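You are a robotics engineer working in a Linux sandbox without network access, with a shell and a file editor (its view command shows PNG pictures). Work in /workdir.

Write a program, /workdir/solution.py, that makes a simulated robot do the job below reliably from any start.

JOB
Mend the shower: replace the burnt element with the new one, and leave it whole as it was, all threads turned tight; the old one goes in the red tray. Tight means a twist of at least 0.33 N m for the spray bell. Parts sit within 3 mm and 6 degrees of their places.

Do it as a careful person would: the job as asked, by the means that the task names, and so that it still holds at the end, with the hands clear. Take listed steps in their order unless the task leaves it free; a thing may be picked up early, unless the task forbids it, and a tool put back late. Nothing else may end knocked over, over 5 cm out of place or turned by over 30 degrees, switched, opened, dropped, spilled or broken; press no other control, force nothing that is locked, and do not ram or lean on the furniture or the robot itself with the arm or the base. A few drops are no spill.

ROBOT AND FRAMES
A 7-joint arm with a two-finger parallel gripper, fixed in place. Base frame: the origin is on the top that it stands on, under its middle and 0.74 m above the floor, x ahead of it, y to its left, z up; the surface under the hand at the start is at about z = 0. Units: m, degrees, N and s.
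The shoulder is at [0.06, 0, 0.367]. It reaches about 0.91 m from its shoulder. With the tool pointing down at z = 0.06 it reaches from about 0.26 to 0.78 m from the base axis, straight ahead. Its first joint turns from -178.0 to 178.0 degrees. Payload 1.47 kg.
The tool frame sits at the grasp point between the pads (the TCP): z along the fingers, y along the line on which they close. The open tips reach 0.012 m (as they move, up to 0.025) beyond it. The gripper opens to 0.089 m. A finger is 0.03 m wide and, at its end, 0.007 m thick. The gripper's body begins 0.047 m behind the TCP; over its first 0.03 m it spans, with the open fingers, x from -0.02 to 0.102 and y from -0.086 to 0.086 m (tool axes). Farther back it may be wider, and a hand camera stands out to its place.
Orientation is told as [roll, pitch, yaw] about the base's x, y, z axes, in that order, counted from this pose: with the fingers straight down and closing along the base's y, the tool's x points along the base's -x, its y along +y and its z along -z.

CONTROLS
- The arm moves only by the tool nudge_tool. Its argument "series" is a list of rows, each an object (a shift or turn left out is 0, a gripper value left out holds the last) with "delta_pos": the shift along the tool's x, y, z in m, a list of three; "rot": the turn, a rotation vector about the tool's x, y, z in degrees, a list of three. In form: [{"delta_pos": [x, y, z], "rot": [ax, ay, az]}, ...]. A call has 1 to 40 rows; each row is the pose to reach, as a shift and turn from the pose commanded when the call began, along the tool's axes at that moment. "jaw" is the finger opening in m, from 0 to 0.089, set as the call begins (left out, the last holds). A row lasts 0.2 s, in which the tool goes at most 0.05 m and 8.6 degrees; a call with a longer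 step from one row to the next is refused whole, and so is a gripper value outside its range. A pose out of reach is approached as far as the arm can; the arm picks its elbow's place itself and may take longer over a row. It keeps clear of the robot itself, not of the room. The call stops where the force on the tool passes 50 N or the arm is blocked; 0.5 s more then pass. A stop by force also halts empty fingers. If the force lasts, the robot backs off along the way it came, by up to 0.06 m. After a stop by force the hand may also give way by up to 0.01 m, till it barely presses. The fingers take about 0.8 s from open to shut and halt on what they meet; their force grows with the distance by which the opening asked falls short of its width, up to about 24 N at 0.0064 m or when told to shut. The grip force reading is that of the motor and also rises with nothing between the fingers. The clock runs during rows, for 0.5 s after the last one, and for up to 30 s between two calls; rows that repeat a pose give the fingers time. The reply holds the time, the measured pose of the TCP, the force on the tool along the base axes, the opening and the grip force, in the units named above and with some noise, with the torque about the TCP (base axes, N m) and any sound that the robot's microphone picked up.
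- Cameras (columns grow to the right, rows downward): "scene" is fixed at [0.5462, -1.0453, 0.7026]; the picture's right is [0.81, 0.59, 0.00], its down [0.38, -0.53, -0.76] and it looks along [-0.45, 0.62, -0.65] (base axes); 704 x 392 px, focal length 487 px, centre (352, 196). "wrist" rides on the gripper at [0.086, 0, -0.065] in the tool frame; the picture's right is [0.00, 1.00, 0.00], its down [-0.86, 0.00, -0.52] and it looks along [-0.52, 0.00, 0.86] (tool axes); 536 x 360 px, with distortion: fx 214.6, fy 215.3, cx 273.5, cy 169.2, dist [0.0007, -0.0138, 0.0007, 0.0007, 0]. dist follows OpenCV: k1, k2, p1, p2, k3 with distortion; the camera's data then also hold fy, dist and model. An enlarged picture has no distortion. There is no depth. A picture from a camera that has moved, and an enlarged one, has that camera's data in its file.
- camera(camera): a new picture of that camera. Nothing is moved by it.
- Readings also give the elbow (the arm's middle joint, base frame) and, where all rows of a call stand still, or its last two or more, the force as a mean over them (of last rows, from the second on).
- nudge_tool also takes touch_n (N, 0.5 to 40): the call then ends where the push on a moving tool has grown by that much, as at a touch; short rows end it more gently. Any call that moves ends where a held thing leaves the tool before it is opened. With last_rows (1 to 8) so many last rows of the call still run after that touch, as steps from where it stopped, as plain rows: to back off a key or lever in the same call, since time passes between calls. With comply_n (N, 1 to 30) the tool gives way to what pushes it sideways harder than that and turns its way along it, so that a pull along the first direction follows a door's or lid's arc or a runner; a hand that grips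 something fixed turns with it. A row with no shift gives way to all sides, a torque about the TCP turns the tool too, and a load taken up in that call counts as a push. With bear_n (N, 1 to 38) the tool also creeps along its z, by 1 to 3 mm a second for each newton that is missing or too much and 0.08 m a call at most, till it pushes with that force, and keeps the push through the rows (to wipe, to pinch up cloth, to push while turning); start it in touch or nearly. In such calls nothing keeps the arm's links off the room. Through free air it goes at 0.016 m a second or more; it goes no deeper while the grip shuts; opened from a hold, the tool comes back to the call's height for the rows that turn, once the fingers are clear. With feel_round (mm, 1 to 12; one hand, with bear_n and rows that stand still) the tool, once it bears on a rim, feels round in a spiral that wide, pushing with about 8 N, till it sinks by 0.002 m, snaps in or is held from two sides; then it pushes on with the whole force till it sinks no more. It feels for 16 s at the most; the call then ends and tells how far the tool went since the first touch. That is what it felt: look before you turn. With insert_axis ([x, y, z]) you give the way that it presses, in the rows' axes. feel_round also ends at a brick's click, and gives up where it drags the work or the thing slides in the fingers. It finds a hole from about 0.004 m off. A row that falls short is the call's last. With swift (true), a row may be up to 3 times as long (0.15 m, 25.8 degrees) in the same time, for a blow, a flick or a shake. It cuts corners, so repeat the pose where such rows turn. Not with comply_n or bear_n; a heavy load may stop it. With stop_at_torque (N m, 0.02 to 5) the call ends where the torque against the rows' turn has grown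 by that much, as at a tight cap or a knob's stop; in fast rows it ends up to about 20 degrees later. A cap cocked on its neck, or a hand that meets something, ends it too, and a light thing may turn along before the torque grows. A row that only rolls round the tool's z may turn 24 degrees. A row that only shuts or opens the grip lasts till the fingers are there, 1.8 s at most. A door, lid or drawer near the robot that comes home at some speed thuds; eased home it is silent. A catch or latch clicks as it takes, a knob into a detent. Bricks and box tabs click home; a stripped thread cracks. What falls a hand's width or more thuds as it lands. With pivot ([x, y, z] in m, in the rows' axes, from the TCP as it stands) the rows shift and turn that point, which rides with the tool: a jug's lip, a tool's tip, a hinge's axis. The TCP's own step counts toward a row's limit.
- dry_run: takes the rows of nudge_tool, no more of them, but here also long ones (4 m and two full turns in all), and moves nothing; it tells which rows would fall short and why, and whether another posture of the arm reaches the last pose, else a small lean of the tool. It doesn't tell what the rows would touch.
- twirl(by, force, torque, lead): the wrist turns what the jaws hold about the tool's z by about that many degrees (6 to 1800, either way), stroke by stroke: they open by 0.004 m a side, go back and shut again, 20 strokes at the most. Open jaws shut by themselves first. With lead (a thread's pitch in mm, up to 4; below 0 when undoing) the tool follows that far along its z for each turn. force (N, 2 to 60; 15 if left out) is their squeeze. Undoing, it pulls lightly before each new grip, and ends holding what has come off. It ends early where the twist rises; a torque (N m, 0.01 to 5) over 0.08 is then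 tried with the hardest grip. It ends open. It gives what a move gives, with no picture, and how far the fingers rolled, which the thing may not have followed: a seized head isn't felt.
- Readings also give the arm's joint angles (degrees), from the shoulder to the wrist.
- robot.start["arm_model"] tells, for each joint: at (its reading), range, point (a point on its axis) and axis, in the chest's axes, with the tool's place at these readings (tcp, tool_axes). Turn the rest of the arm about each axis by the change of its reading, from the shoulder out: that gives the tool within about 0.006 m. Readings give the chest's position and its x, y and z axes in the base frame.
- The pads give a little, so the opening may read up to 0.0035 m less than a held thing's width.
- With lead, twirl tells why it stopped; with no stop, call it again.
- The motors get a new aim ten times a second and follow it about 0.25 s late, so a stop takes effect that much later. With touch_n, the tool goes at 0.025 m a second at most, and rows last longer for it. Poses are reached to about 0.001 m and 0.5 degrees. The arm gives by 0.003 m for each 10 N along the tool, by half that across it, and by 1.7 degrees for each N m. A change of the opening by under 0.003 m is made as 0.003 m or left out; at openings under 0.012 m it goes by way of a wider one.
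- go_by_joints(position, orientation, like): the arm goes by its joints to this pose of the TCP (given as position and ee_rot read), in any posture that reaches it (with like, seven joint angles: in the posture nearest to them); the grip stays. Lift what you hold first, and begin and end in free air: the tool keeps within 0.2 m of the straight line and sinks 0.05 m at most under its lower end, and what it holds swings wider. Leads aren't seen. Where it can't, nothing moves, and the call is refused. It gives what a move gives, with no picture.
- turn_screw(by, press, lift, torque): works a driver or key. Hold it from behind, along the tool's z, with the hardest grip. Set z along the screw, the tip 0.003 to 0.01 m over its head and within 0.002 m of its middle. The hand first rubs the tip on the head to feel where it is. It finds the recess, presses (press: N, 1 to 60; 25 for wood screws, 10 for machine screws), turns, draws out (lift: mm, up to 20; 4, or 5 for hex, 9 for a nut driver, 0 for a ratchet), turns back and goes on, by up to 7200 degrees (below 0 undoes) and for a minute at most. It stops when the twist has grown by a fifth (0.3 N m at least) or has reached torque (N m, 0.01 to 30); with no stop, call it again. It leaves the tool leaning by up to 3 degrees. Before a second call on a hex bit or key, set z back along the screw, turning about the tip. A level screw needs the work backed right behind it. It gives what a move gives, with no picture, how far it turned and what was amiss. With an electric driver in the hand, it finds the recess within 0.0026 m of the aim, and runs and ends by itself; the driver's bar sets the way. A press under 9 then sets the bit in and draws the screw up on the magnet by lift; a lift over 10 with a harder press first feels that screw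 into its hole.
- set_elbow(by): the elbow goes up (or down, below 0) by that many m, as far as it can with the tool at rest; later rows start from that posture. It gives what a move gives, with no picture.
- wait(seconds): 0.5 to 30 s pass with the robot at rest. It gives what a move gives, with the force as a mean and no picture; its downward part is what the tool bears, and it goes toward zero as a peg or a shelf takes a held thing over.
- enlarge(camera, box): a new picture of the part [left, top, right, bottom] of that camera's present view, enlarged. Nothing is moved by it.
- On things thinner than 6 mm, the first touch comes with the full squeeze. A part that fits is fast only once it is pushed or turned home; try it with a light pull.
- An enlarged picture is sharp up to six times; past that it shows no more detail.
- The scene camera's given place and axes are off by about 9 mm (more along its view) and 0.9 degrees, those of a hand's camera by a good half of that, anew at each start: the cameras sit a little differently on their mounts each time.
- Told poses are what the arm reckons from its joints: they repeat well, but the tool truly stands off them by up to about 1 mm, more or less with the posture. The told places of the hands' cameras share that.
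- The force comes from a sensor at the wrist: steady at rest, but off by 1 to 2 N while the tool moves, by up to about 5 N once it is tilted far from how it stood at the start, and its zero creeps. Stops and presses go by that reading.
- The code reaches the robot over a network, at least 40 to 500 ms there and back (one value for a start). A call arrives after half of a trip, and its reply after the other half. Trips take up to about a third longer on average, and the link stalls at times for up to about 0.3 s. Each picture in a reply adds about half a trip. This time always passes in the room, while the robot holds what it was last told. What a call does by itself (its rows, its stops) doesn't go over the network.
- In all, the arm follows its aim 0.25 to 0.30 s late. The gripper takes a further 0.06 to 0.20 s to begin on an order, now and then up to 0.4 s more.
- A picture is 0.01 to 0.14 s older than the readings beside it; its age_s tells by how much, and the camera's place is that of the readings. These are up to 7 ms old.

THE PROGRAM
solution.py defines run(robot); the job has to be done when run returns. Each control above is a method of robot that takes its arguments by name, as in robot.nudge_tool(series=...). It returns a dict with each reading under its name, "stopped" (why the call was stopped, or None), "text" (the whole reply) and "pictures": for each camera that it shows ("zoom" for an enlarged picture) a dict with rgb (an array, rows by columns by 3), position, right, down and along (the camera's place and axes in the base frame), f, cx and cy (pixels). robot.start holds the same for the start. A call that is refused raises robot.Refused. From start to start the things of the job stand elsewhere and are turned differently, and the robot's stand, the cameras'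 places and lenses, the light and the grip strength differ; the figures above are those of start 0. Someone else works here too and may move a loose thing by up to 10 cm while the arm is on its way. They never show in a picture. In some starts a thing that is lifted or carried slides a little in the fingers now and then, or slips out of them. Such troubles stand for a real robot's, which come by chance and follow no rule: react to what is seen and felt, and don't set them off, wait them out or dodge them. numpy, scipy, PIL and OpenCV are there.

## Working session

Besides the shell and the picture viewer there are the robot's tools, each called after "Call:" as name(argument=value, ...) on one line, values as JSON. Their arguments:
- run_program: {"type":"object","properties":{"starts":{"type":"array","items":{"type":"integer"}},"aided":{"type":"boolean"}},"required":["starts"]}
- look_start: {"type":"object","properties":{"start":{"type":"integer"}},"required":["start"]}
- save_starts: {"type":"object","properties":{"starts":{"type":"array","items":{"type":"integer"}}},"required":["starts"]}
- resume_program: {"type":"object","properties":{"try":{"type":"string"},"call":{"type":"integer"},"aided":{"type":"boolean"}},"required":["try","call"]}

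Start 0 reads:
time: 0.0
position: [0.0235, -0.4135, 0.3654]
ee_rot: [0.1, -0.1, -0.1]
wrist_force: [-0.2, 0.2, -0.1]
torque: [-0.04, -0.03, 0.0]
opening: 0.0888
gripper_force: 0.0
joint angles: [-100.5, -11.7, 5.0, 122.9, 1.2, 68.9, 84.1]
elbow: [0.066, 0.007, 0.665]
chest position: [-0.0, 0.0, 0.367]
chest axes: [[1.0, 0.0004, 0.0], [-0.0004, 1.0, 0.0], [0.0, 0.0, 1.0]]
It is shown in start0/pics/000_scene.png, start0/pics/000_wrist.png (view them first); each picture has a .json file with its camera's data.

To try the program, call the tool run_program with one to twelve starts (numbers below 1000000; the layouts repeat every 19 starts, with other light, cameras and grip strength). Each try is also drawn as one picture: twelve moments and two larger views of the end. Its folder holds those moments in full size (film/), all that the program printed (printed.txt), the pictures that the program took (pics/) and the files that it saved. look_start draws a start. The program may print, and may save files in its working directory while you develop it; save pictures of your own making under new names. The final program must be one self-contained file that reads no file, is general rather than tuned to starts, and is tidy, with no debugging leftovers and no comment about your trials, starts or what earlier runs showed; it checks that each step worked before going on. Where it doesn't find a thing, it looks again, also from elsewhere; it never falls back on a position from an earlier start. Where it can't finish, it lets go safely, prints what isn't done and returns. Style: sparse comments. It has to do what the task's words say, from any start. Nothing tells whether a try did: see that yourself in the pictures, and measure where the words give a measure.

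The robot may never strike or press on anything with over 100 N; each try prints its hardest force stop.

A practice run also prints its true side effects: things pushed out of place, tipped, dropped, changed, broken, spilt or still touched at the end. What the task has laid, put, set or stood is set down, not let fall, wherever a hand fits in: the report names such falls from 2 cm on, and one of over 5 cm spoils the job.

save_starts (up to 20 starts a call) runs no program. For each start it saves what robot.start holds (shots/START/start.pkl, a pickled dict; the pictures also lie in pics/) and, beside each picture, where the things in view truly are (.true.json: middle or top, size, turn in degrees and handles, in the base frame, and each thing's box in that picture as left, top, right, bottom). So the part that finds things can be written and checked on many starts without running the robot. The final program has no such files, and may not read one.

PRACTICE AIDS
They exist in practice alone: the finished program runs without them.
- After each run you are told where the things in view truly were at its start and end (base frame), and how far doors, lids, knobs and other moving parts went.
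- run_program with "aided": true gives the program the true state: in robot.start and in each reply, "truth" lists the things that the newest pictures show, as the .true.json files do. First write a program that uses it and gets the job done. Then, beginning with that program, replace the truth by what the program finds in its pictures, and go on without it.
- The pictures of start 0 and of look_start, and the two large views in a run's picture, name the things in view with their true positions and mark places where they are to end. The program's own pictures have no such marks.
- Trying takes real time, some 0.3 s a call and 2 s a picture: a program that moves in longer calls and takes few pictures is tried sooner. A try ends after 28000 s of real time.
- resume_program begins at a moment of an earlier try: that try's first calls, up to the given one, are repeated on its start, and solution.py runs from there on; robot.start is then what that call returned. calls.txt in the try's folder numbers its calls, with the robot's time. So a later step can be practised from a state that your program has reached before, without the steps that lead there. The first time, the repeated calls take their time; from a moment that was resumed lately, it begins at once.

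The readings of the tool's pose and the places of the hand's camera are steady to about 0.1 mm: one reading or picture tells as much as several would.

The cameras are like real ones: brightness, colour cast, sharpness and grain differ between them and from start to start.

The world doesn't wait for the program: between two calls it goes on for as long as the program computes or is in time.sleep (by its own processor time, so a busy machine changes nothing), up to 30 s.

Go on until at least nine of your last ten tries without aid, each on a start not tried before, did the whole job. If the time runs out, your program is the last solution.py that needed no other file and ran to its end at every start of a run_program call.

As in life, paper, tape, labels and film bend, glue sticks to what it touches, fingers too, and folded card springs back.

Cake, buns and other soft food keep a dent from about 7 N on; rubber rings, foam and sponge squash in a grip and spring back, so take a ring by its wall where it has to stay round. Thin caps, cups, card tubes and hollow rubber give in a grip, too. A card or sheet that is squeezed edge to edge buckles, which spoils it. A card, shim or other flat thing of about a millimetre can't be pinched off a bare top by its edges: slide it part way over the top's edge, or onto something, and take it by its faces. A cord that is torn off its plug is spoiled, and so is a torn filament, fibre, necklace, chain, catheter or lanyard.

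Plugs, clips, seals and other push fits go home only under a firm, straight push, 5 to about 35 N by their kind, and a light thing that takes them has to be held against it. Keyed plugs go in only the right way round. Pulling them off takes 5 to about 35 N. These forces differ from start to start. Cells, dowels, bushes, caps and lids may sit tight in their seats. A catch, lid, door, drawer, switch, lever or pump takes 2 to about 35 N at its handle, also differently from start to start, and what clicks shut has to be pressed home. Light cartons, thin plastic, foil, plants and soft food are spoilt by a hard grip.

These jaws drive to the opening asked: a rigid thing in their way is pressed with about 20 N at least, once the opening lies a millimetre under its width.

```bash
cd /workdir; ls -laR . | head -50; cat start0/pics/*.json; nproc; free -g; python3 -V; pip list 2>/dev/null
```

```text
.:
total 16
drwxr-xr-x  4 agent agent 4096 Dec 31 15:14 .
drwxr-xr-x 22 root  root  4096 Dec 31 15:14 ..
drwxr-xr-x  2 agent agent 4096 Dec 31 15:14 pics
drwxr-xr-x  3 agent agent 4096 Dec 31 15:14 start0

./pics:
total 8
drwxr-xr-x 2 agent agent 4096 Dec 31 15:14 .
drwxr-xr-x 4 agent agent 4096 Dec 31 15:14 ..

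./start0:
total 12
drwxr-xr-x 3 agent agent 4096 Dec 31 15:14 .
drwxr-xr-x 4 agent agent 4096 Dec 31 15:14 ..
drwxr-xr-x 2 agent agent 4096 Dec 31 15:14 pics

./start0/pics:
total 692
drwxr-xr-x 2 agent agent   4096 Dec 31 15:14 .
drwxr-xr-x 3 agent agent   4096 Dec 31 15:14 ..
-rw-r--r-- 1 agent agent    196 Jan  1  1970 000_scene.json
-rw-r--r-- 1 agent agent 393140 Jan  1  1970 000_scene.png
-rw-r--r-- 1 agent agent    274 Jan  1  1970 000_wrist.json
-rw-r--r-- 1 agent agent 298958 Jan  1  1970 000_wrist.png
{"position": [0.5462, -1.0453, 0.7026], "right": [0.809, 0.5878, 0.0], "down": [0.3816, -0.5253, -0.7606], "along": [-0.447, 0.6153, -0.6493], "f": 487.0, "cx": 352.0, "cy": 196.0, "age_s": 0.101}{"position": [-0.0637, -0.4141, 0.4305], "right": [0.0017, 1.0, 0.0012], "down": [0.8555, -0.002, 0.5178], "along": [0.5178, 0.0001, -0.8555], "f": 214.6, "cx": 273.5, "cy": 169.2, "fy": 215.3, "dist": [0.0007, -0.0138, 0.0007, 0.0007, 0], "model": "radial", "age_s": 0.108}2
               total        used        free      shared  buff/cache   available
Mem:               3           0           3           0           0           3
Swap:              0           0           0
Python 3.13.15
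```

View /workdir/start0/pics/000_scene.png

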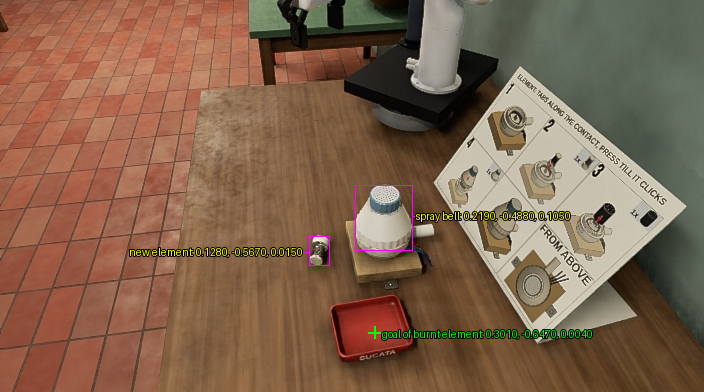

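View /workdir/start0/pics/000_wrist.png

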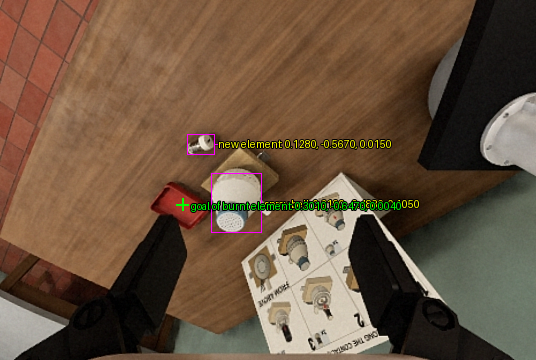

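Call:
save_starts(starts=[0,1,2,3,4,5,6,7,8,9,10,11,12,13,14,15,16,17,18])

```text
shots/0: start.pkl, pics/000_scene.true.json, pics/000_wrist.true.json
shots/1: start.pkl, pics/000_scene.true.json, pics/000_wrist.true.json
shots/2: start.pkl, pics/000_scene.true.json, pics/000_wrist.true.json
shots/3: start.pkl, pics/000_scene.true.json, pics/000_wrist.true.json
shots/4: start.pkl, pics/000_scene.true.json, pics/000_wrist.true.json
shots/5: start.pkl, pics/000_scene.true.json, pics/000_wrist.true.json
shots/6: start.pkl, pics/000_scene.true.json, pics/000_wrist.true.json
shots/7: start.pkl, pics/000_scene.true.json, pics/000_wrist.true.json
shots/8: start.pkl, pics/000_scene.true.json, pics/000_wrist.true.json
shots/9: start.pkl, pics/000_scene.true.json, pics/000_wrist.true.json
shots/10: start.pkl, pics/000_scene.true.json, pics/000_wrist.true.json
shots/11: start.pkl, pics/000_scene.true.json, pics/000_wrist.true.json
shots/12: start.pkl, pics/000_scene.true.json, pics/000_wrist.true.json
shots/13: start.pkl, pics/000_scene.true.json, pics/000_wrist.true.json
shots/14: start.pkl, pics/000_scene.true.json, pics/000_wrist.true.json
shots/15: start.pkl, pics/000_scene.true.json, pics/000_wrist.true.json
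shots/16: start.pkl, pics/000_scene.true.json, pics/000_wrist.true.json
shots/17: start.pkl, pics/000_scene.true.json, pics/000_wrist.true.json
shots/18: start.pkl, pics/000_scene.true.json, pics/000_wrist.true.json
```

```bash
cd /workdir; cat > solution.py <<'E'
import numpy as np
def run(robot):
    s=robot.start
    for k,v in s.items():
        if k!='pictures': print(k,v)
    print(dir(robot))
    for b in ([420,50,704,350],[480,60,600,180],[510,115,630,215],[550,160,690,260],[440,130,540,260],[480,220,600,330],[330,170,450,300],[295,225,345,275],[320,285,430,370]):
        r=robot.enlarge(camera='scene',box=b)
        print(r['text'], {k:(v if k!='rgb' else v.shape) for k,v in r['pictures']['zoom'].items()})
E
```

```text
(no output)
```

Call:
run_program(starts=[0], aided=true)

```text
start 0: the program ran to its end; ended at 2 s after 9 calls; force stops 0; side effects: none; picture: runs/002_start0/film.png
truly, at the start (base frame, m): new element middle [0.128, -0.567, 0.015], turned -64.0 degrees; spray bell middle [0.219, -0.488, 0.105], turned -45.0 degrees; scrap tray top [0.301, -0.647, 0.004], turned 48.0 degrees
truly, at the end (base frame, m): new element middle [0.128, -0.567, 0.015], turned -64.0 degrees; spray bell middle [0.219, -0.488, 0.105], turned -45.0 degrees; scrap tray top [0.301, -0.647, 0.004], turned 48.0 degrees
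': 636.4, 'cx': 244.1, 'cy': 190.8, 'age_s': 0.114, 'rgb': (392, 704, 3)}
3.27 times; it has an f, cx and cy of its own {'position': array([ 0.5462, -1.0453,  0.7026]), 'right': array([0.809 , 0.5878, 0.    ]), 'down': array([ 0.3816, -0.5253, -0.7606]), 'along': array([-0.447 ,  0.6153, -0.6493]), 'f': 1590.9, 'cx': -262.1, 'cy': 444.3, 'age_s': 0.107, 'rgb': (392, 704, 3)}
3.92 times; it has an f, cx and cy of its own {'position': array([ 0.5462, -1.0453,  0.7026]), 'right': array([0.809 , 0.5878, 0.    ]), 'down': array([ 0.3816, -0.5253, -0.7606]), 'along': array([-0.447 ,  0.6153, -0.6493]), 'f': 1909.1, 'cx': -502.6, 'cy': 317.5, 'age_s': 0.131, 'rgb': (392, 704, 3)}
3.92 times; it has an f, cx and cy of its own {'position': array([ 0.5462, -1.0453,  0.7026]), 'right': array([0.809 , 0.5878, 0.    ]), 'down': array([ 0.3816, -0.5253, -0.7606]), 'along': array([-0.447 ,  0.6153, -0.6493]), 'f': 1909.1, 'cx': -675.8, 'cy': 141.1, 'age_s': 0.101, 'rgb': (392, 704, 3)}
3.02 times; it has an f, cx and cy of its own {'position': array([ 0.5462, -1.0453,  0.7026]), 'right': array([0.809 , 0.5878, 0.    ]), 'down': array([ 0.3816, -0.5253, -0.7606]), 'along': array([-0.447 ,  0.6153, -0.6493]), 'f': 1468.6, 'cx': -64.1, 'cy': 199.0, 'age_s': 0.114, 'rgb': (392, 704, 3)}
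3.56 times; it has an f, cx and cy of its own {'position': array([ 0.5462, -1.0453,  0.7026]), 'right': array([0.809 , 0.5878, 0.    ]), 'down': array([ 0.3816, -0.5253, -0.7606]), 'along': array([-0.447 ,  0.6153, -0.6493]), 'f': 1735.6, 'cx': -318.0, 'cy': -85.5, 'age_s': 0.127, 'rgb': (392, 704, 3)}
3.02 times; it has an f, cx and cy of its own {'position': array([ 0.5462, -1.0453,  0.7026]), 'right': array([0.809 , 0.5878, 0.    ]), 'down': array([ 0.3816, -0.5253, -0.7606]), 'along': array([-0.447 ,  0.6153, -0.6493]), 'f': 1468.6, 'cx': 237.4, 'cy': 78.4, 'age_s': 0.12, 'rgb': (392, 704, 3)}
7.84 times; it has an f, cx and cy of its own {'position': array([ 0.5462, -1.0453,  0.7026]), 'right': array([0.809 , 0.5878, 0.    ]), 'down': array([ 0.3816, -0.5253, -0.7606]), 'along': array([-0.447 ,  0.6153, -0.6493]), 'f': 3818.3, 'cx': 602.9, 'cy': -227.4, 'age_s': 0.11, 'rgb': (392, 704, 3)}
4.61 times; it has an f, cx and cy of its own {'position': array([ 0.5462, -1.0453,  0.7026]), 'right': array([0.809 , 0.5878, 0.    ]), 'down': array([ 0.3816, -0.5253, -0.7606]), 'along': array([-0.447 ,  0.6153, -0.6493]), 'f': 2246.0, 'cx': 245.9, 'cy': -410.4, 'age_s': 0.13, 'rgb': (392, 704, 3)}
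```

```bash
cd /workdir; ls -R runs | head -60; cat runs/002_start0/printed.txt | head -60; cat runs/002_start0/calls.txt; cat shots/0/pics/*true.json
```

```text
runs:
002_start0

runs/002_start0:
calls.txt
film
film.png
pics
printed.txt
solution.py

runs/002_start0/film:
00_0s.png
01_0s.png
02_0s.png
03_0s.png
04_0s.png
05_0s.png
06_2s.png
07_2s.png
08_2s.png
09_2s.png
10_2s.png
11_2s.png

runs/002_start0/pics:
000_scene.json
000_scene.png
000_wrist.json
000_wrist.png
001_zoom.json
001_zoom.png
002_zoom.json
002_zoom.png
003_zoom.json
003_zoom.png
004_zoom.json
004_zoom.png
005_zoom.json
005_zoom.png
006_zoom.json
006_zoom.png
007_zoom.json
007_zoom.png
008_zoom.json
008_zoom.png
009_zoom.json
009_zoom.png
stopped None
text time: 0.0
position: [0.0235, -0.4135, 0.3654]
ee_rot: [0.1, -0.1, -0.1]
wrist_force: [-0.2, 0.2, -0.1]
torque: [-0.04, -0.03, 0.0]
opening: 0.0888
gripper_force: 0.0
joint angles: [-100.5, -11.7, 5.0, 122.9, 1.2, 68.9, 84.1]
elbow: [0.066, 0.007, 0.665]
chest position: [-0.0, 0.0, 0.367]
chest axes: [[1.0, 0.0004, 0.0], [-0.0004, 1.0, 0.0], [0.0, 0.0, 1.0]]
time 0.0
position [0.0235, -0.4135, 0.3654]
ee_rot [0.1, -0.1, -0.1]
wrist_force [-0.2, 0.2, -0.1]
torque [-0.04, -0.03, 0.0]
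opening 0.0888
gripper_force 0.0
joint angles [-100.5, -11.7, 5.0, 122.9, 1.2, 68.9, 84.1]
elbow [0.066, 0.007, 0.665]
chest position [-0.0, 0.0, 0.367]
chest axes [[1.0, 0.0004, 0.0], [-0.0004, 1.0, 0.0], [0.0, 0.0, 1.0]]
truth [{'name': 'new element', 'centre': [0.128, -0.567, 0.015], 'size': [0.032, 0.032, 0.048], 'yaw': -64.0, 'tilt': 95, 'foot_top_z': [-0.003, 0.033]}, {'name': 'spray bell', 'centre': [0.219, -0.488, 0.105], 'size': [0.101, 0.101, 0.086], 'yaw': -45.0, 'tilt': 0, 'foot_top_z': [0.062, 0.148]}, {'name': 'scrap tray', 'top': [0.301, -0.647, 0.004], 'size': [0.114, 0.094], 'yaw': 48.0}]
arm_model {'at': [-100.52, -11.66, 4.97, 122.89, 1.16, 68.86, 84.1], 'range': [[-175.0, 175.0], [-116.0, 118.0], [-175.0, 175.0], [-3.0, 181.0], [-175.0, 175.0], [-95.0, 178.0], [-175.0, 175.0]], 'point': [[0.06, 0.0, 0.0], [0.06, 0.0, 0.0], [0.0708, 0.0582, 0.287], [0.0659, 0.007, 0.2976], [0.0308, -0.3385, 0.2455], [0.0308, -0.3385, 0.2455], [0.023, -0.4138, 0.1483]], 'axis': [[0.0, 0.0, 1.0], [0.9832, -0.1826, 0.0], [0.0369, 0.1987, 0.9794], [0.995, -0.0984, -0.0175], [-0.0981, -0.9267, -0.3628], [0.9944, -0.1058, 0.0013], [0.0016, 0.0022, -1.0]], 'slides': [False, False, False, False, False, False, False], 'tcp': [0.0232, -0.4135, -0.0015], 'tool_axes': [[-1.0, 0.003, -0.0016], [0.003, 1.0, 0.0022], [0.0016, 0.0022, -1.0]]}
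['Refused', '__class__', '__copy__', '__deepcopy__', '__delattr__', '__dict__', '__dir__', '__doc__', '__eq__', '__firstlineno__', '__format__', '__ge__', '__getattr__', '__getattribute__', '__getstate__', '__gt__', '__hash__', '__init__', '__init_subclass__', '__le__', '__lt__', '__module__', '__ne__', '__new__', '__reduce__', '__reduce_ex__', '__repr__', '__setattr__', '__sizeof__', '__static_attributes__', '__str__', '__subclasshook__', '__weakref__', '_answer', '_n', 'start']
1.31 times; it has an f, cx and cy of its own {'position': array([ 0.5462, -1.0453,  0.7026]), 'right': array([0.809 , 0.5878, 0.    ]), 'down': array([ 0.3816, -0.5253, -0.7606]), 'along': array([-0.447 ,  0.6153, -0.6493]), 'f': 636.4, 'cx': 244.1, 'cy': 190.8, 'age_s': 0.114, 'rgb': (392, 704, 3)}
3.27 times; it has an f, cx and cy of its own {'position': array([ 0.5462, -1.0453,  0.7026]), 'right': array([0.809 , 0.5878, 0.    ]), 'down': array([ 0.3816, -0.5253, -0.7606]), 'along': array([-0.447 ,  0.6153, -0.6493]), 'f': 1590.9, 'cx': -262.1, 'cy': 444.3, 'age_s': 0.107, 'rgb': (392, 704, 3)}
3.92 times; it has an f, cx and cy of its own {'position': array([ 0.5462, -1.0453,  0.7026]), 'right': array([0.809 , 0.5878, 0.    ]), 'down': array([ 0.3816, -0.5253, -0.7606]), 'along': array([-0.447 ,  0.6153, -0.6493]), 'f': 1909.1, 'cx': -502.6, 'cy': 317.5, 'age_s': 0.131, 'rgb': (392, 704, 3)}
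3.92 times; it has an f, cx and cy of its own {'position': array([ 0.5462, -1.0453,  0.7026]), 'right': array([0.809 , 0.5878, 0.    ]), 'down': array([ 0.3816, -0.5253, -0.7606]), 'along': array([-0.447 ,  0.6153, -0.6493]), 'f': 1909.1, 'cx': -675.8, 'cy': 141.1, 'age_s': 0.101, 'rgb': (392, 704, 3)}
3.02 times; it has an f, cx and cy of its own {'position': array([ 0.5462, -1.0453,  0.7026]), 'right': array([0.809 , 0.5878, 0.    ]), 'down': array([ 0.3816, -0.5253, -0.7606]), 'along': array([-0.447 ,  0.6153, -0.6493]), 'f': 1468.6, 'cx': -64.1, 'cy': 199.0, 'age_s': 0.114, 'rgb': (392, 704, 3)}
3.56 times; it has an f, cx and cy of its own {'position': array([ 0.5462, -1.0453,  0.7026]), 'right': array([0.809 , 0.5878, 0.    ]), 'down': array([ 0.3816, -0.5253, -0.7606]), 'along': array([-0.447 ,  0.6153, -0.6493]), 'f': 1735.6, 'cx': -318.0, 'cy': -85.5, 'age_s': 0.127, 'rgb': (392, 704, 3)}
3.02 times; it has an f, cx and cy of its own {'position': array([ 0.5462, -1.0453,  0.7026]), 'right': array([0.809 , 0.5878, 0.    ]), 'down': array([ 0.3816, -0.5253, -0.7606]), 'along': array([-0.447 ,  0.6153, -0.6493]), 'f': 1468.6, 'cx': 237.4, 'cy': 78.4, 'age_s': 0.12, 'rgb': (392, 704, 3)}
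7.84 times; it has an f, cx and cy of its own {'position': array([ 0.5462, -1.0453,  0.7026]), 'right': array([0.809 , 0.5878, 0.    ]), 'down': array([ 0.3816, -0.5253, -0.7606]), 'along': array([-0.447 ,  0.6153, -0.6493]), 'f': 3818.3, 'cx': 602.9, 'cy': -227.4, 'age_s': 0.11, 'rgb': (392, 704, 3)}
4.61 times; it has an f, cx and cy of its own {'position': array([ 0.5462, -1.0453,  0.7026]), 'right': array([0.809 , 0.5878, 0.    ]), 'down': array([ 0.3816, -0.5253, -0.7606]), 'along': array([-0.447 ,  0.6153, -0.6493]), 'f': 2246.0, 'cx': 245.9, 'cy': -410.4, 'age_s': 0.13, 'rgb': (392, 704, 3)}
1 0.1 s enlarge
2 0.2 s enlarge
3 0.4 s enlarge
4 0.6 s enlarge
5 0.8 s enlarge
6 1.0 s enlarge
7 1.1 s enlarge
8 1.3 s enlarge
9 1.5 s enlarge
{"time_s": 0.0, "things": [{"name": "new element", "centre": [0.128, -0.567, 0.015], "size": [0.032, 0.032, 0.048], "yaw": -64.0, "tilt": 95, "foot_top_z": [-0.003, 0.033], "box": [309, 236, 329, 265]}, {"name": "spray bell", "centre": [0.219, -0.488, 0.105], "size": [0.101, 0.101, 0.086], "yaw": -45.0, "tilt": 0, "foot_top_z": [0.062, 0.148], "box": [355, 185, 412, 250]}, {"name": "scrap tray", "top": [0.301, -0.647, 0.004], "size": [0.114, 0.094], "yaw": 48.0}]}{"time_s": 0.0, "things": [{"name": "new element", "centre": [0.128, -0.567, 0.015], "size": [0.032, 0.032, 0.048], "yaw": -64.0, "tilt": 95, "foot_top_z": [-0.003, 0.033], "box": [187, 134, 214, 154]}, {"name": "spray bell", "centre": [0.219, -0.488, 0.105], "size": [0.101, 0.101, 0.086], "yaw": -45.0, "tilt": 0, "foot_top_z": [0.062, 0.148], "box": [211, 173, 261, 232]}, {"name": "scrap tray", "top": [0.301, -0.647, 0.004], "size": [0.114, 0.094], "yaw": 48.0}]}
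```

```bash
cd /workdir; cat > mont.py <<'E'
import sys, cv2, numpy as np
def mont(files,out,cols=2,scale=1.0,label=True):
    ims=[cv2.imread(f) if isinstance(f,str) else f for f in files]
    if scale!=1: ims=[cv2.resize(i,None,fx=scale,fy=scale,interpolation=cv2.INTER_CUBIC if scale>1 else cv2.INTER_AREA) for i in ims]
    h=max(i.shape[0] for i in ims); w=max(i.shape[1] for i in ims)
    rows=(len(ims)+cols-1)//cols
    M=np.zeros((rows*h,cols*w,3),np.uint8)
    for k,i in enumerate(ims):
        r,c=divmod(k,cols); M[r*h:r*h+i.shape[0],c*w:c*w+i.shape[1]]=i
        if label:
            t=files[k][-28:] if isinstance(files[k],str) else str(k)
            cv2.putText(M,t,(c*w+3,r*h+12),0,0.4,(0,255,255),1)
    cv2.imwrite(out,M)
if __name__=='__main__':
    mont(sys.argv[4:],sys.argv[1],int(sys.argv[2]),float(sys.argv[3]))
E
mkdir -p v; python3 mont.py v/a.png 2 1 runs/002_start0/pics/00[2-9]_zoom.png
```

```text
(no output)
```

View /workdir/v/a.png

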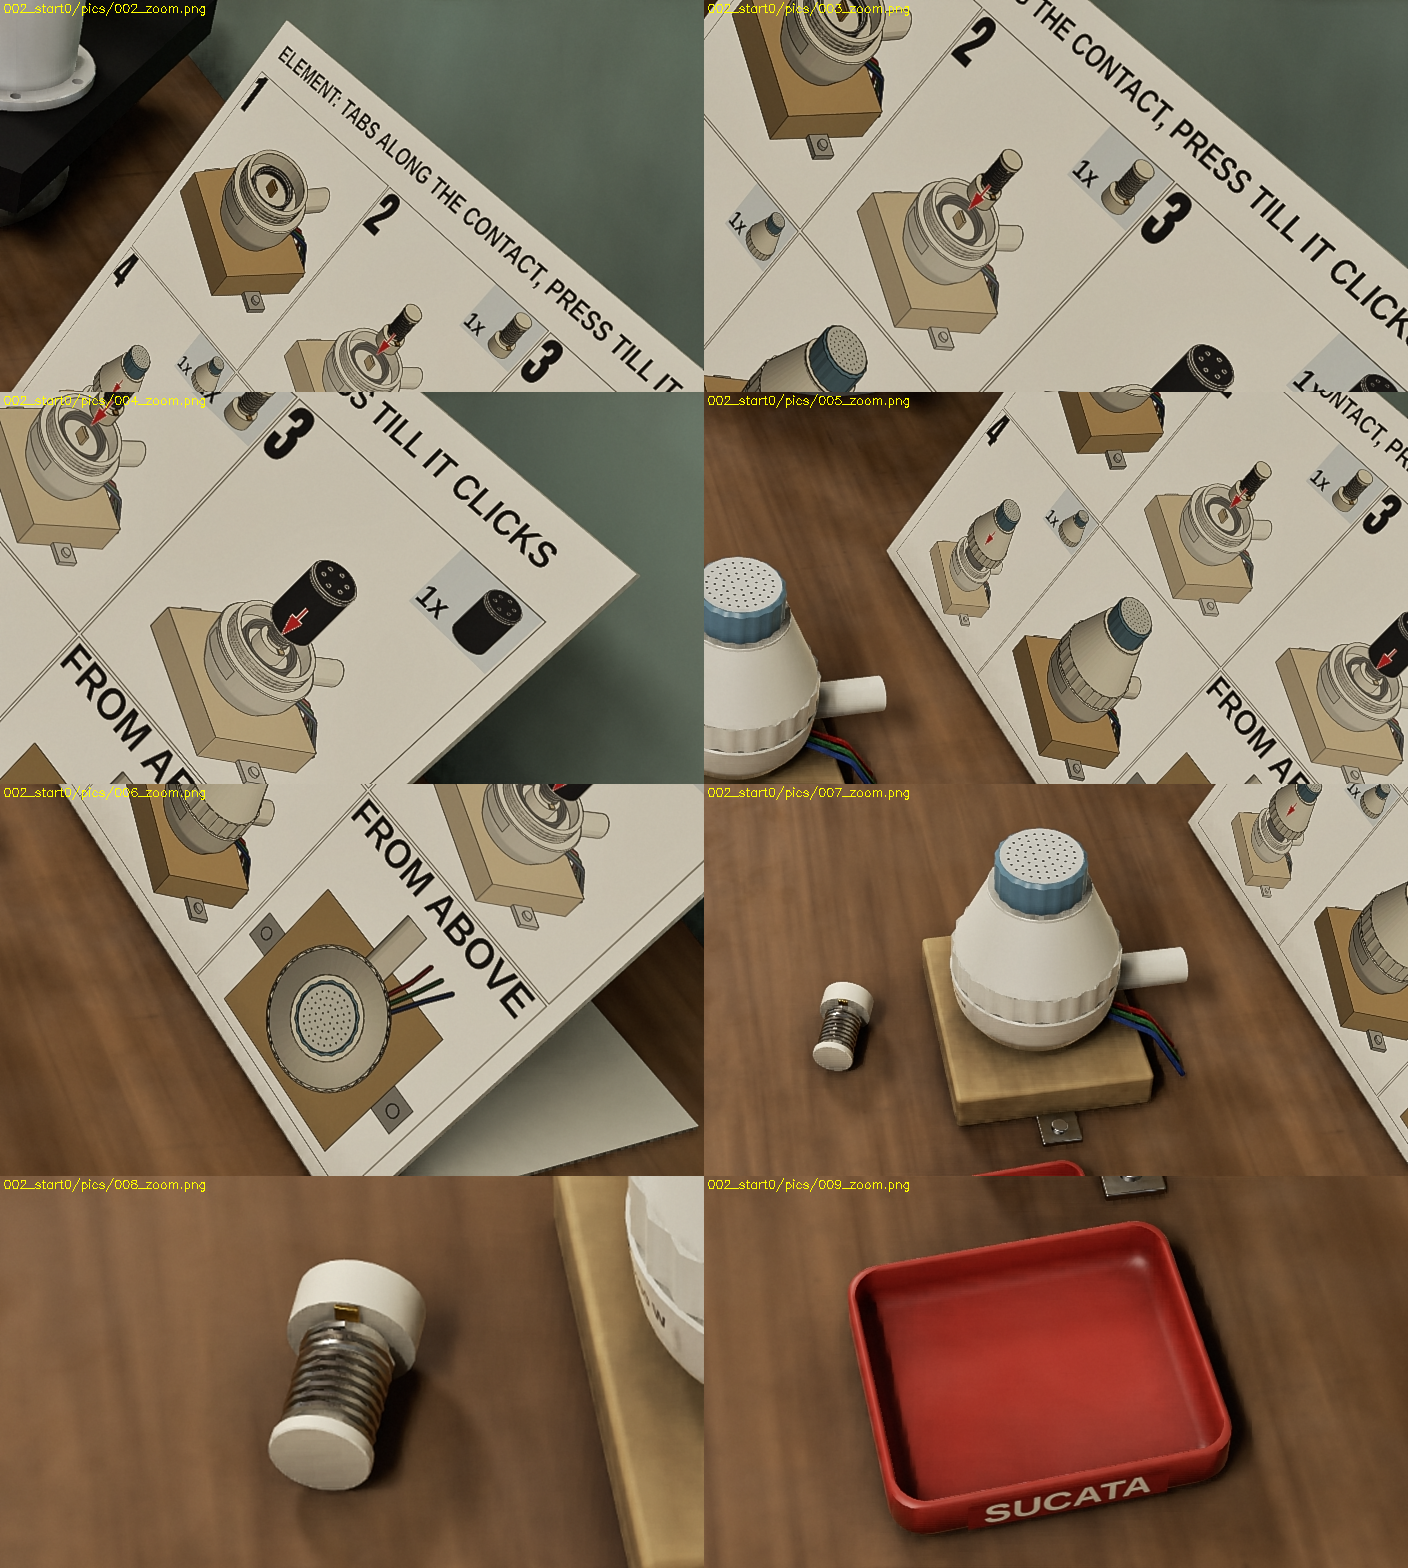

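```bash
cd /workdir; python3 - <<'E'
import pickle,json
for i in range(19):
    s=pickle.load(open(f'shots/{i}/start.pkl','rb'))
    t=json.load(open(f'shots/{i}/pics/000_scene.true.json'))['things']
    print(i,s['position'],s['ee_rot'],s['joint angles'],s['pictures']['scene']['position'],s['pictures']['scene']['f'], s['chest position'])
    for x in t: print('    ',{k:v for k,v in x.items() if k!='box'})
E
ls shots/0/pics; python3 mont.py v/a.png 3 0.8 $(for i in 0 1 2 3 4 5 6 7 8 9 10 11; do echo shots/$i/pics/000_scene.png; done); python3 mont.py v/b.png 3 0.8 $(for i in 12 13 14 15 16 17 18; do echo shots/$i/pics/000_scene.png; done)
```

```text
0 [0.0235, -0.4135, 0.3654] [0.1, -0.1, -0.1] [-100.5, -11.7, 5.0, 122.9, 1.2, 68.9, 84.1] [ 0.5462 -1.0453  0.7026] 487.0 [-0.0, 0.0, 0.367]
     {'name': 'new element', 'centre': [0.128, -0.567, 0.015], 'size': [0.032, 0.032, 0.048], 'yaw': -64.0, 'tilt': 95, 'foot_top_z': [-0.003, 0.033]}
     {'name': 'spray bell', 'centre': [0.219, -0.488, 0.105], 'size': [0.101, 0.101, 0.086], 'yaw': -45.0, 'tilt': 0, 'foot_top_z': [0.062, 0.148]}
     {'name': 'scrap tray', 'top': [0.301, -0.647, 0.004], 'size': [0.114, 0.094], 'yaw': 48.0}
1 [0.3734, -0.3779, 0.327] [0.1, -0.1, 0.2] [-49.7, 4.1, -0.7, 112.0, 0.1, 63.8, 129.4] [-0.2474 -0.4822  0.8597] 538.5 [0.0, 0.0001, 0.3669]
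     {'name': 'new element', 'centre': [0.324, -0.521, 0.015], 'size': [0.032, 0.032, 0.048], 'yaw': -179.0, 'tilt': 95, 'foot_top_z': [-0.003, 0.033]}
     {'name': 'spray bell', 'centre': [0.184, -0.382, 0.105], 'size': [0.101, 0.101, 0.086], 'yaw': -45.0, 'tilt': 0, 'foot_top_z': [0.062, 0.148]}
     {'name': 'scrap tray', 'top': [0.409, -0.603, 0.004], 'size': [0.114, 0.094], 'yaw': -64.0}
     {'name': 'shower leaflet', 'centre': [0.352, -0.143, 0.133], 'size': [0.42, 0.193, 0.265], 'yaw': -40.0, 'tilt': 0, 'foot_top_z': [0.0, 0.265]}
     {'name': 'red tray', 'centre': [0.409, -0.603, 0.011], 'size': [0.12, 0.1, 0.022], 'yaw': -64.0, 'tilt': 0, 'foot_top_z': [0.0, 0.022]}
2 [0.0737, -0.353, 0.3961] [0.0, -0.1, 0.1] [-94.5, -24.6, 5.5, 129.2, 2.5, 75.3, 89.8] [ 0.1787 -1.4308  0.9492] 538.5 [0.0, -0.0002, 0.3671]
     {'name': 'new element', 'centre': [0.186, -0.478, 0.015], 'size': [0.032, 0.032, 0.048], 'yaw': 25.0, 'tilt': 95, 'foot_top_z': [-0.003, 0.033]}
     {'name': 'spray bell', 'centre': [0.219, -0.346, 0.105], 'size': [0.101, 0.101, 0.086], 'yaw': -45.0, 'tilt': 0, 'foot_top_z': [0.062, 0.148]}
     {'name': 'scrap tray', 'top': [0.392, -0.617, 0.004], 'size': [0.114, 0.094], 'yaw': -42.0}
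3 [0.4164, -0.2833, 0.4144] [0.1, 0.0, 0.1] [-26.6, -4.7, -11.4, 107.7, -0.9, 77.0, 142.2] [ 0.2038 -1.4599  0.8311] 538.5 [-0.0001, 0.0, 0.3669]
     {'name': 'new element', 'centre': [0.4, -0.458, 0.015], 'size': [0.032, 0.032, 0.048], 'yaw': -123.0, 'tilt': 95, 'foot_top_z': [-0.003, 0.033]}
     {'name': 'spray bell', 'centre': [0.29, -0.346, 0.105], 'size': [0.101, 0.101, 0.086], 'yaw': -45.0, 'tilt': 0, 'foot_top_z': [0.062, 0.148]}
     {'name': 'scrap tray', 'top': [0.468, -0.585, 0.004], 'size': [0.114, 0.094], 'yaw': -14.0}
     {'name': 'shower leaflet', 'centre': [0.413, -0.154, 0.133], 'size': [0.42, 0.193, 0.265], 'yaw': -53.0, 'tilt': 0, 'foot_top_z': [0.0, 0.265]}
4 [0.3765, -0.2686, 0.4009] [0.0, 0.0, 0.0] [-47.0, -12.4, 6.0, 117.8, 1.3, 74.5, 138.5] [ 0.1618 -1.1453  0.6439] 527.4 [0.0, -0.0, 0.367]
     {'name': 'new element', 'centre': [0.348, -0.537, 0.015], 'size': [0.032, 0.032, 0.048], 'yaw': -110.0, 'tilt': 95, 'foot_top_z': [-0.003, 0.033]}
     {'name': 'spray bell', 'centre': [0.184, -0.453, 0.105], 'size': [0.101, 0.101, 0.086], 'yaw': -45.0, 'tilt': 0, 'foot_top_z': [0.062, 0.148]}
     {'name': 'scrap tray', 'top': [0.265, -0.631, 0.004], 'size': [0.114, 0.094], 'yaw': -26.0}
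     {'name': 'shower leaflet', 'centre': [0.357, -0.264, 0.133], 'size': [0.42, 0.193, 0.265], 'yaw': -61.0, 'tilt': 0, 'foot_top_z': [0.0, 0.265]}
5 [0.1825, -0.3644, 0.3989] [0.0, 0.0, 0.0] [-77.9, -18.4, 5.6, 123.6, 1.8, 74.7, 106.9] [ 0.2634 -1.2169  0.6811] 524.3 [0.0, 0.0001, 0.3671]
     {'name': 'new element', 'centre': [0.365, -0.444, 0.015], 'size': [0.032, 0.032, 0.048], 'yaw': 33.0, 'tilt': 95, 'foot_top_z': [-0.003, 0.033]}
     {'name': 'spray bell', 'centre': [0.219, -0.417, 0.105], 'size': [0.101, 0.101, 0.086], 'yaw': -45.0, 'tilt': 0, 'foot_top_z': [0.062, 0.148]}
     {'name': 'scrap tray', 'top': [0.25, -0.668, 0.004], 'size': [0.114, 0.094], 'yaw': 6.0}
     {'name': 'shower leaflet', 'centre': [0.418, -0.216, 0.133], 'size': [0.42, 0.193, 0.265], 'yaw': -49.0, 'tilt': 0, 'foot_top_z': [0.0, 0.265]}
6 [0.2224, -0.3196, 0.3723] [0.0, 0.0, 0.0] [-67.7, -23.2, 4.0, 132.1, 1.7, 71.0, 115.5] [ 0.6303 -0.9909  0.6971] 468.5 [0.0001, 0.0, 0.3671]
     {'name': 'new element', 'centre': [0.402, -0.449, 0.015], 'size': [0.032, 0.032, 0.048], 'yaw': -74.0, 'tilt': 95, 'foot_top_z': [-0.003, 0.033]}
     {'name': 'spray bell', 'centre': [0.29, -0.417, 0.105], 'size': [0.101, 0.101, 0.086], 'yaw': -45.0, 'tilt': 0, 'foot_top_z': [0.062, 0.148]}
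     {'name': 'scrap tray', 'top': [0.458, -0.57, 0.004], 'size': [0.114, 0.094], 'yaw': 157.0}
     {'name': 'shower leaflet', 'centre': [0.544, -0.327, 0.133], 'size': [0.42, 0.193, 0.265], 'yaw': -35.0, 'tilt': 0, 'foot_top_z': [0.0, 0.265]}
7 [0.0351, -0.4403, 0.3978] [0.0, 0.0, 0.1] [-96.7, -7.4, 3.2, 113.4, 0.4, 74.1, 86.4] [ 0.2509 -1.5677  0.8275] 538.5 [0.0001, -0.0, 0.3669]
     {'name': 'new element', 'centre': [0.419, -0.535, 0.015], 'size': [0.032, 0.032, 0.048], 'yaw': 103.0, 'tilt': 95, 'foot_top_z': [-0.003, 0.033]}
     {'name': 'spray bell', 'centre': [0.29, -0.488, 0.105], 'size': [0.101, 0.101, 0.086], 'yaw': -45.0, 'tilt': 0, 'foot_top_z': [0.062, 0.148]}
     {'name': 'scrap tray', 'top': [0.594, -0.615, 0.004], 'size': [0.114, 0.094], 'yaw': -52.0}
8 [0.4531, -0.1191, 0.3518] [0.0, 0.1, 0.1] [-53.7, -14.6, 33.8, 125.4, 8.8, 67.2, 155.7] [ 1.2103 -0.4462  0.6512] 499.8 [-0.0001, 0.0002, 0.367]
     {'name': 'new element', 'centre': [0.731, -0.331, 0.015], 'size': [0.032, 0.032, 0.048], 'yaw': -2.0, 'tilt': 95, 'foot_top_z': [-0.003, 0.033]}
     {'name': 'spray bell', 'centre': [0.45, -0.24, 0.105], 'size': [0.101, 0.101, 0.086], 'yaw': 0.0, 'tilt': 0, 'foot_top_z': [0.062, 0.148]}
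     {'name': 'scrap tray', 'top': [0.723, -0.224, 0.004], 'size': [0.114, 0.094], 'yaw': -18.0}
     {'name': 'shower leaflet', 'centre': [0.542, 0.033, 0.133], 'size': [0.42, 0.193, 0.265], 'yaw': 16.0, 'tilt': 0, 'foot_top_z': [0.0, 0.265]}
9 [0.428, -0.1759, 0.3287] [0.2, 0.0, -0.2] [-56.1, -13.3, 28.5, 128.9, 7.2, 63.0, 148.6] [ 0.5494 -1.3672  0.9462] 538.5 [-0.0001, -0.0001, 0.367]
     {'name': 'new element', 'centre': [0.222, -0.548, 0.015], 'size': [0.032, 0.032, 0.048], 'yaw': -123.0, 'tilt': 95, 'foot_top_z': [-0.003, 0.033]}
     {'name': 'spray bell', 'centre': [0.29, -0.417, 0.105], 'size': [0.101, 0.101, 0.086], 'yaw': -45.0, 'tilt': 0, 'foot_top_z': [0.062, 0.148]}
     {'name': 'scrap tray', 'top': [0.382, -0.621, 0.004], 'size': [0.114, 0.094], 'yaw': -85.0}
     {'name': 'shower leaflet', 'centre': [0.474, -0.23, 0.133], 'size': [0.42, 0.193, 0.265], 'yaw': -42.0, 'tilt': 0, 'foot_top_z': [0.0, 0.265]}
10 [0.2344, 0.4462, 0.3947] [0.0, 0.0, 0.0] [60.6, 0.0, 8.1, 105.8, 0.0, 74.2, -111.3] [0.5799 0.8783 0.7028] 538.5 [0.0001, -0.0, 0.3669]
     {'name': 'new element', 'centre': [0.526, 0.347, 0.015], 'size': [0.032, 0.032, 0.048], 'yaw': 17.0, 'tilt': 95, 'foot_top_z': [-0.003, 0.033]}
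     {'name': 'spray bell', 'centre': [0.573, 0.276, 0.105], 'size': [0.101, 0.101, 0.086], 'yaw': -135.0, 'tilt': 0, 'foot_top_z': [0.062, 0.148]}
     {'name': 'scrap tray', 'top': [0.401, 0.106, 0.004], 'size': [0.114, 0.094], 'yaw': 164.0}
11 [0.0135, -0.4619, 0.3932] [-0.1, 0.0, 0.0] [-96.6, -2.9, 0.9, 109.3, 0.0, 73.6, 84.2] [ 0.5629 -0.9453  0.7179] 489.9 [0.0001, 0.0001, 0.367]
     {'name': 'new element', 'centre': [0.284, -0.458, 0.015], 'size': [0.032, 0.032, 0.048], 'yaw': -135.0, 'tilt': 95, 'foot_top_z': [-0.003, 0.033]}
     {'name': 'spray bell', 'centre': [0.219, -0.346, 0.105], 'size': [0.101, 0.101, 0.086], 'yaw': -45.0, 'tilt': 0, 'foot_top_z': [0.062, 0.148]}
     {'name': 'scrap tray', 'top': [0.442, -0.495, 0.004], 'size': [0.114, 0.094], 'yaw': -36.0}
12 [0.2975, -0.2969, 0.395] [0.0, 0.0, 0.1] [-56.7, -19.2, 4.6, 125.0, 1.5, 74.1, 127.1] [ 0.1968 -1.206   0.6457] 504.9 [-0.0, -0.0001, 0.3671]
     {'name': 'new element', 'centre': [0.084, -0.481, 0.015], 'size': [0.032, 0.032, 0.048], 'yaw': -85.0, 'tilt': 95, 'foot_top_z': [-0.003, 0.033]}
     {'name': 'spray bell', 'centre': [0.149, -0.417, 0.105], 'size': [0.101, 0.101, 0.086], 'yaw': -45.0, 'tilt': 0, 'foot_top_z': [0.062, 0.148]}
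     {'name': 'scrap tray', 'top': [0.304, -0.66, 0.004], 'size': [0.114, 0.094], 'yaw': -71.0}
     {'name': 'shower leaflet', 'centre': [0.33, -0.315, 0.133], 'size': [0.42, 0.193, 0.265], 'yaw': -46.0, 'tilt': 0, 'foot_top_z': [0.0, 0.265]}
13 [0.0668, -0.4137, 0.3592] [0.1, 0.0, 0.0] [-93.4, -11.8, 4.0, 124.1, 0.9, 67.8, 90.2] [ 0.3507 -1.1081  0.6986] 487.3 [0.0001, -0.0002, 0.367]
     {'name': 'new element', 'centre': [0.302, -0.571, 0.015], 'size': [0.032, 0.032, 0.048], 'yaw': 149.0, 'tilt': 95, 'foot_top_z': [-0.003, 0.033]}
     {'name': 'spray bell', 'centre': [0.184, -0.382, 0.105], 'size': [0.101, 0.101, 0.086], 'yaw': -45.0, 'tilt': 0, 'foot_top_z': [0.062, 0.148]}
     {'name': 'scrap tray', 'top': [0.403, -0.628, 0.004], 'size': [0.114, 0.094], 'yaw': -36.0}
14 [0.0415, -0.4085, 0.4045] [-0.1, 0.0, -0.1] [-97.7, -13.7, 4.5, 118.6, 1.1, 75.0, 86.6] [ 0.5731 -1.1496  1.1194] 538.5 [-0.0002, -0.0002, 0.367]
     {'name': 'new element', 'centre': [0.277, -0.517, 0.015], 'size': [0.032, 0.032, 0.048], 'yaw': 26.0, 'tilt': 95, 'foot_top_z': [-0.003, 0.033]}
     {'name': 'spray bell', 'centre': [0.255, -0.382, 0.105], 'size': [0.101, 0.101, 0.086], 'yaw': -45.0, 'tilt': 0, 'foot_top_z': [0.062, 0.148]}
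     {'name': 'scrap tray', 'top': [0.414, -0.548, 0.004], 'size': [0.114, 0.094], 'yaw': -54.0}
15 [0.2946, -0.3376, 0.4195] [0.0, -0.1, 0.0] [-59.9, -13.3, 4.1, 115.7, 1.0, 77.5, 123.9] [ 0.5414 -1.104   0.5959] 523.3 [0.0001, 0.0001, 0.3667]
     {'name': 'new element', 'centre': [0.307, -0.47, 0.015], 'size': [0.032, 0.032, 0.048], 'yaw': -58.0, 'tilt': 95, 'foot_top_z': [-0.003, 0.033]}
     {'name': 'spray bell', 'centre': [0.219, -0.417, 0.105], 'size': [0.101, 0.101, 0.086], 'yaw': -45.0, 'tilt': 0, 'foot_top_z': [0.062, 0.148]}
     {'name': 'scrap tray', 'top': [0.372, -0.574, 0.004], 'size': [0.114, 0.094], 'yaw': 43.0}
     {'name': 'shower leaflet', 'centre': [0.47, -0.315, 0.133], 'size': [0.42, 0.193, 0.265], 'yaw': -33.0, 'tilt': 0, 'foot_top_z': [0.0, 0.265]}
16 [0.2803, -0.3807, 0.4131] [0.0, 0.0, 0.0] [-62.3, -7.7, 2.2, 111.1, 0.3, 76.6, 119.8] [ 1.0943 -0.77    1.1772] 538.5 [0.0001, -0.0, 0.3671]
     {'name': 'new element', 'centre': [0.657, -0.197, 0.015], 'size': [0.032, 0.032, 0.048], 'yaw': 107.0, 'tilt': 95, 'foot_top_z': [-0.003, 0.033]}
     {'name': 'spray bell', 'centre': [0.5, -0.24, 0.105], 'size': [0.101, 0.101, 0.086], 'yaw': 0.0, 'tilt': 0, 'foot_top_z': [0.062, 0.148]}
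     {'name': 'scrap tray', 'top': [0.821, -0.168, 0.004], 'size': [0.114, 0.094], 'yaw': -24.0}
17 [-0.0804, -0.3679, 0.4309] [0.0, 0.0, 0.0] [-117.2, -16.7, 5.4, 116.9, 1.5, 79.7, 67.7] [ 0.3386 -1.066   0.6761] 440.3 [0.0001, 0.0, 0.367]
     {'name': 'new element', 'centre': [0.345, -0.505, 0.015], 'size': [0.032, 0.032, 0.048], 'yaw': -156.0, 'tilt': 95, 'foot_top_z': [-0.003, 0.033]}
     {'name': 'spray bell', 'centre': [0.149, -0.417, 0.105], 'size': [0.101, 0.101, 0.086], 'yaw': -45.0, 'tilt': 0, 'foot_top_z': [0.062, 0.148]}
     {'name': 'scrap tray', 'top': [0.245, -0.598, 0.004], 'size': [0.114, 0.094], 'yaw': -26.0}
18 [0.0616, -0.5064, 0.4002] [0.0, 0.0, 0.0] [-88.7, 5.3, -1.2, 98.5, 0.1, 76.2, 90.1] [ 0.4269 -1.036   0.7843] 538.5 [-0.0001, 0.0001, 0.3669]
     {'name': 'new element', 'centre': [0.337, -0.564, 0.015], 'size': [0.032, 0.032, 0.048], 'yaw': 170.0, 'tilt': 95, 'foot_top_z': [-0.003, 0.033]}
     {'name': 'spray bell', 'centre': [0.29, -0.346, 0.105], 'size': [0.101, 0.101, 0.086], 'yaw': -45.0, 'tilt': 0, 'foot_top_z': [0.062, 0.148]}
     {'name': 'scrap tray', 'top': [0.454, -0.45, 0.004], 'size': [0.114, 0.094], 'yaw': 4.0}
000_scene.json
000_scene.png
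000_scene.true.json
000_wrist.json
000_wrist.png
000_wrist.true.json
```

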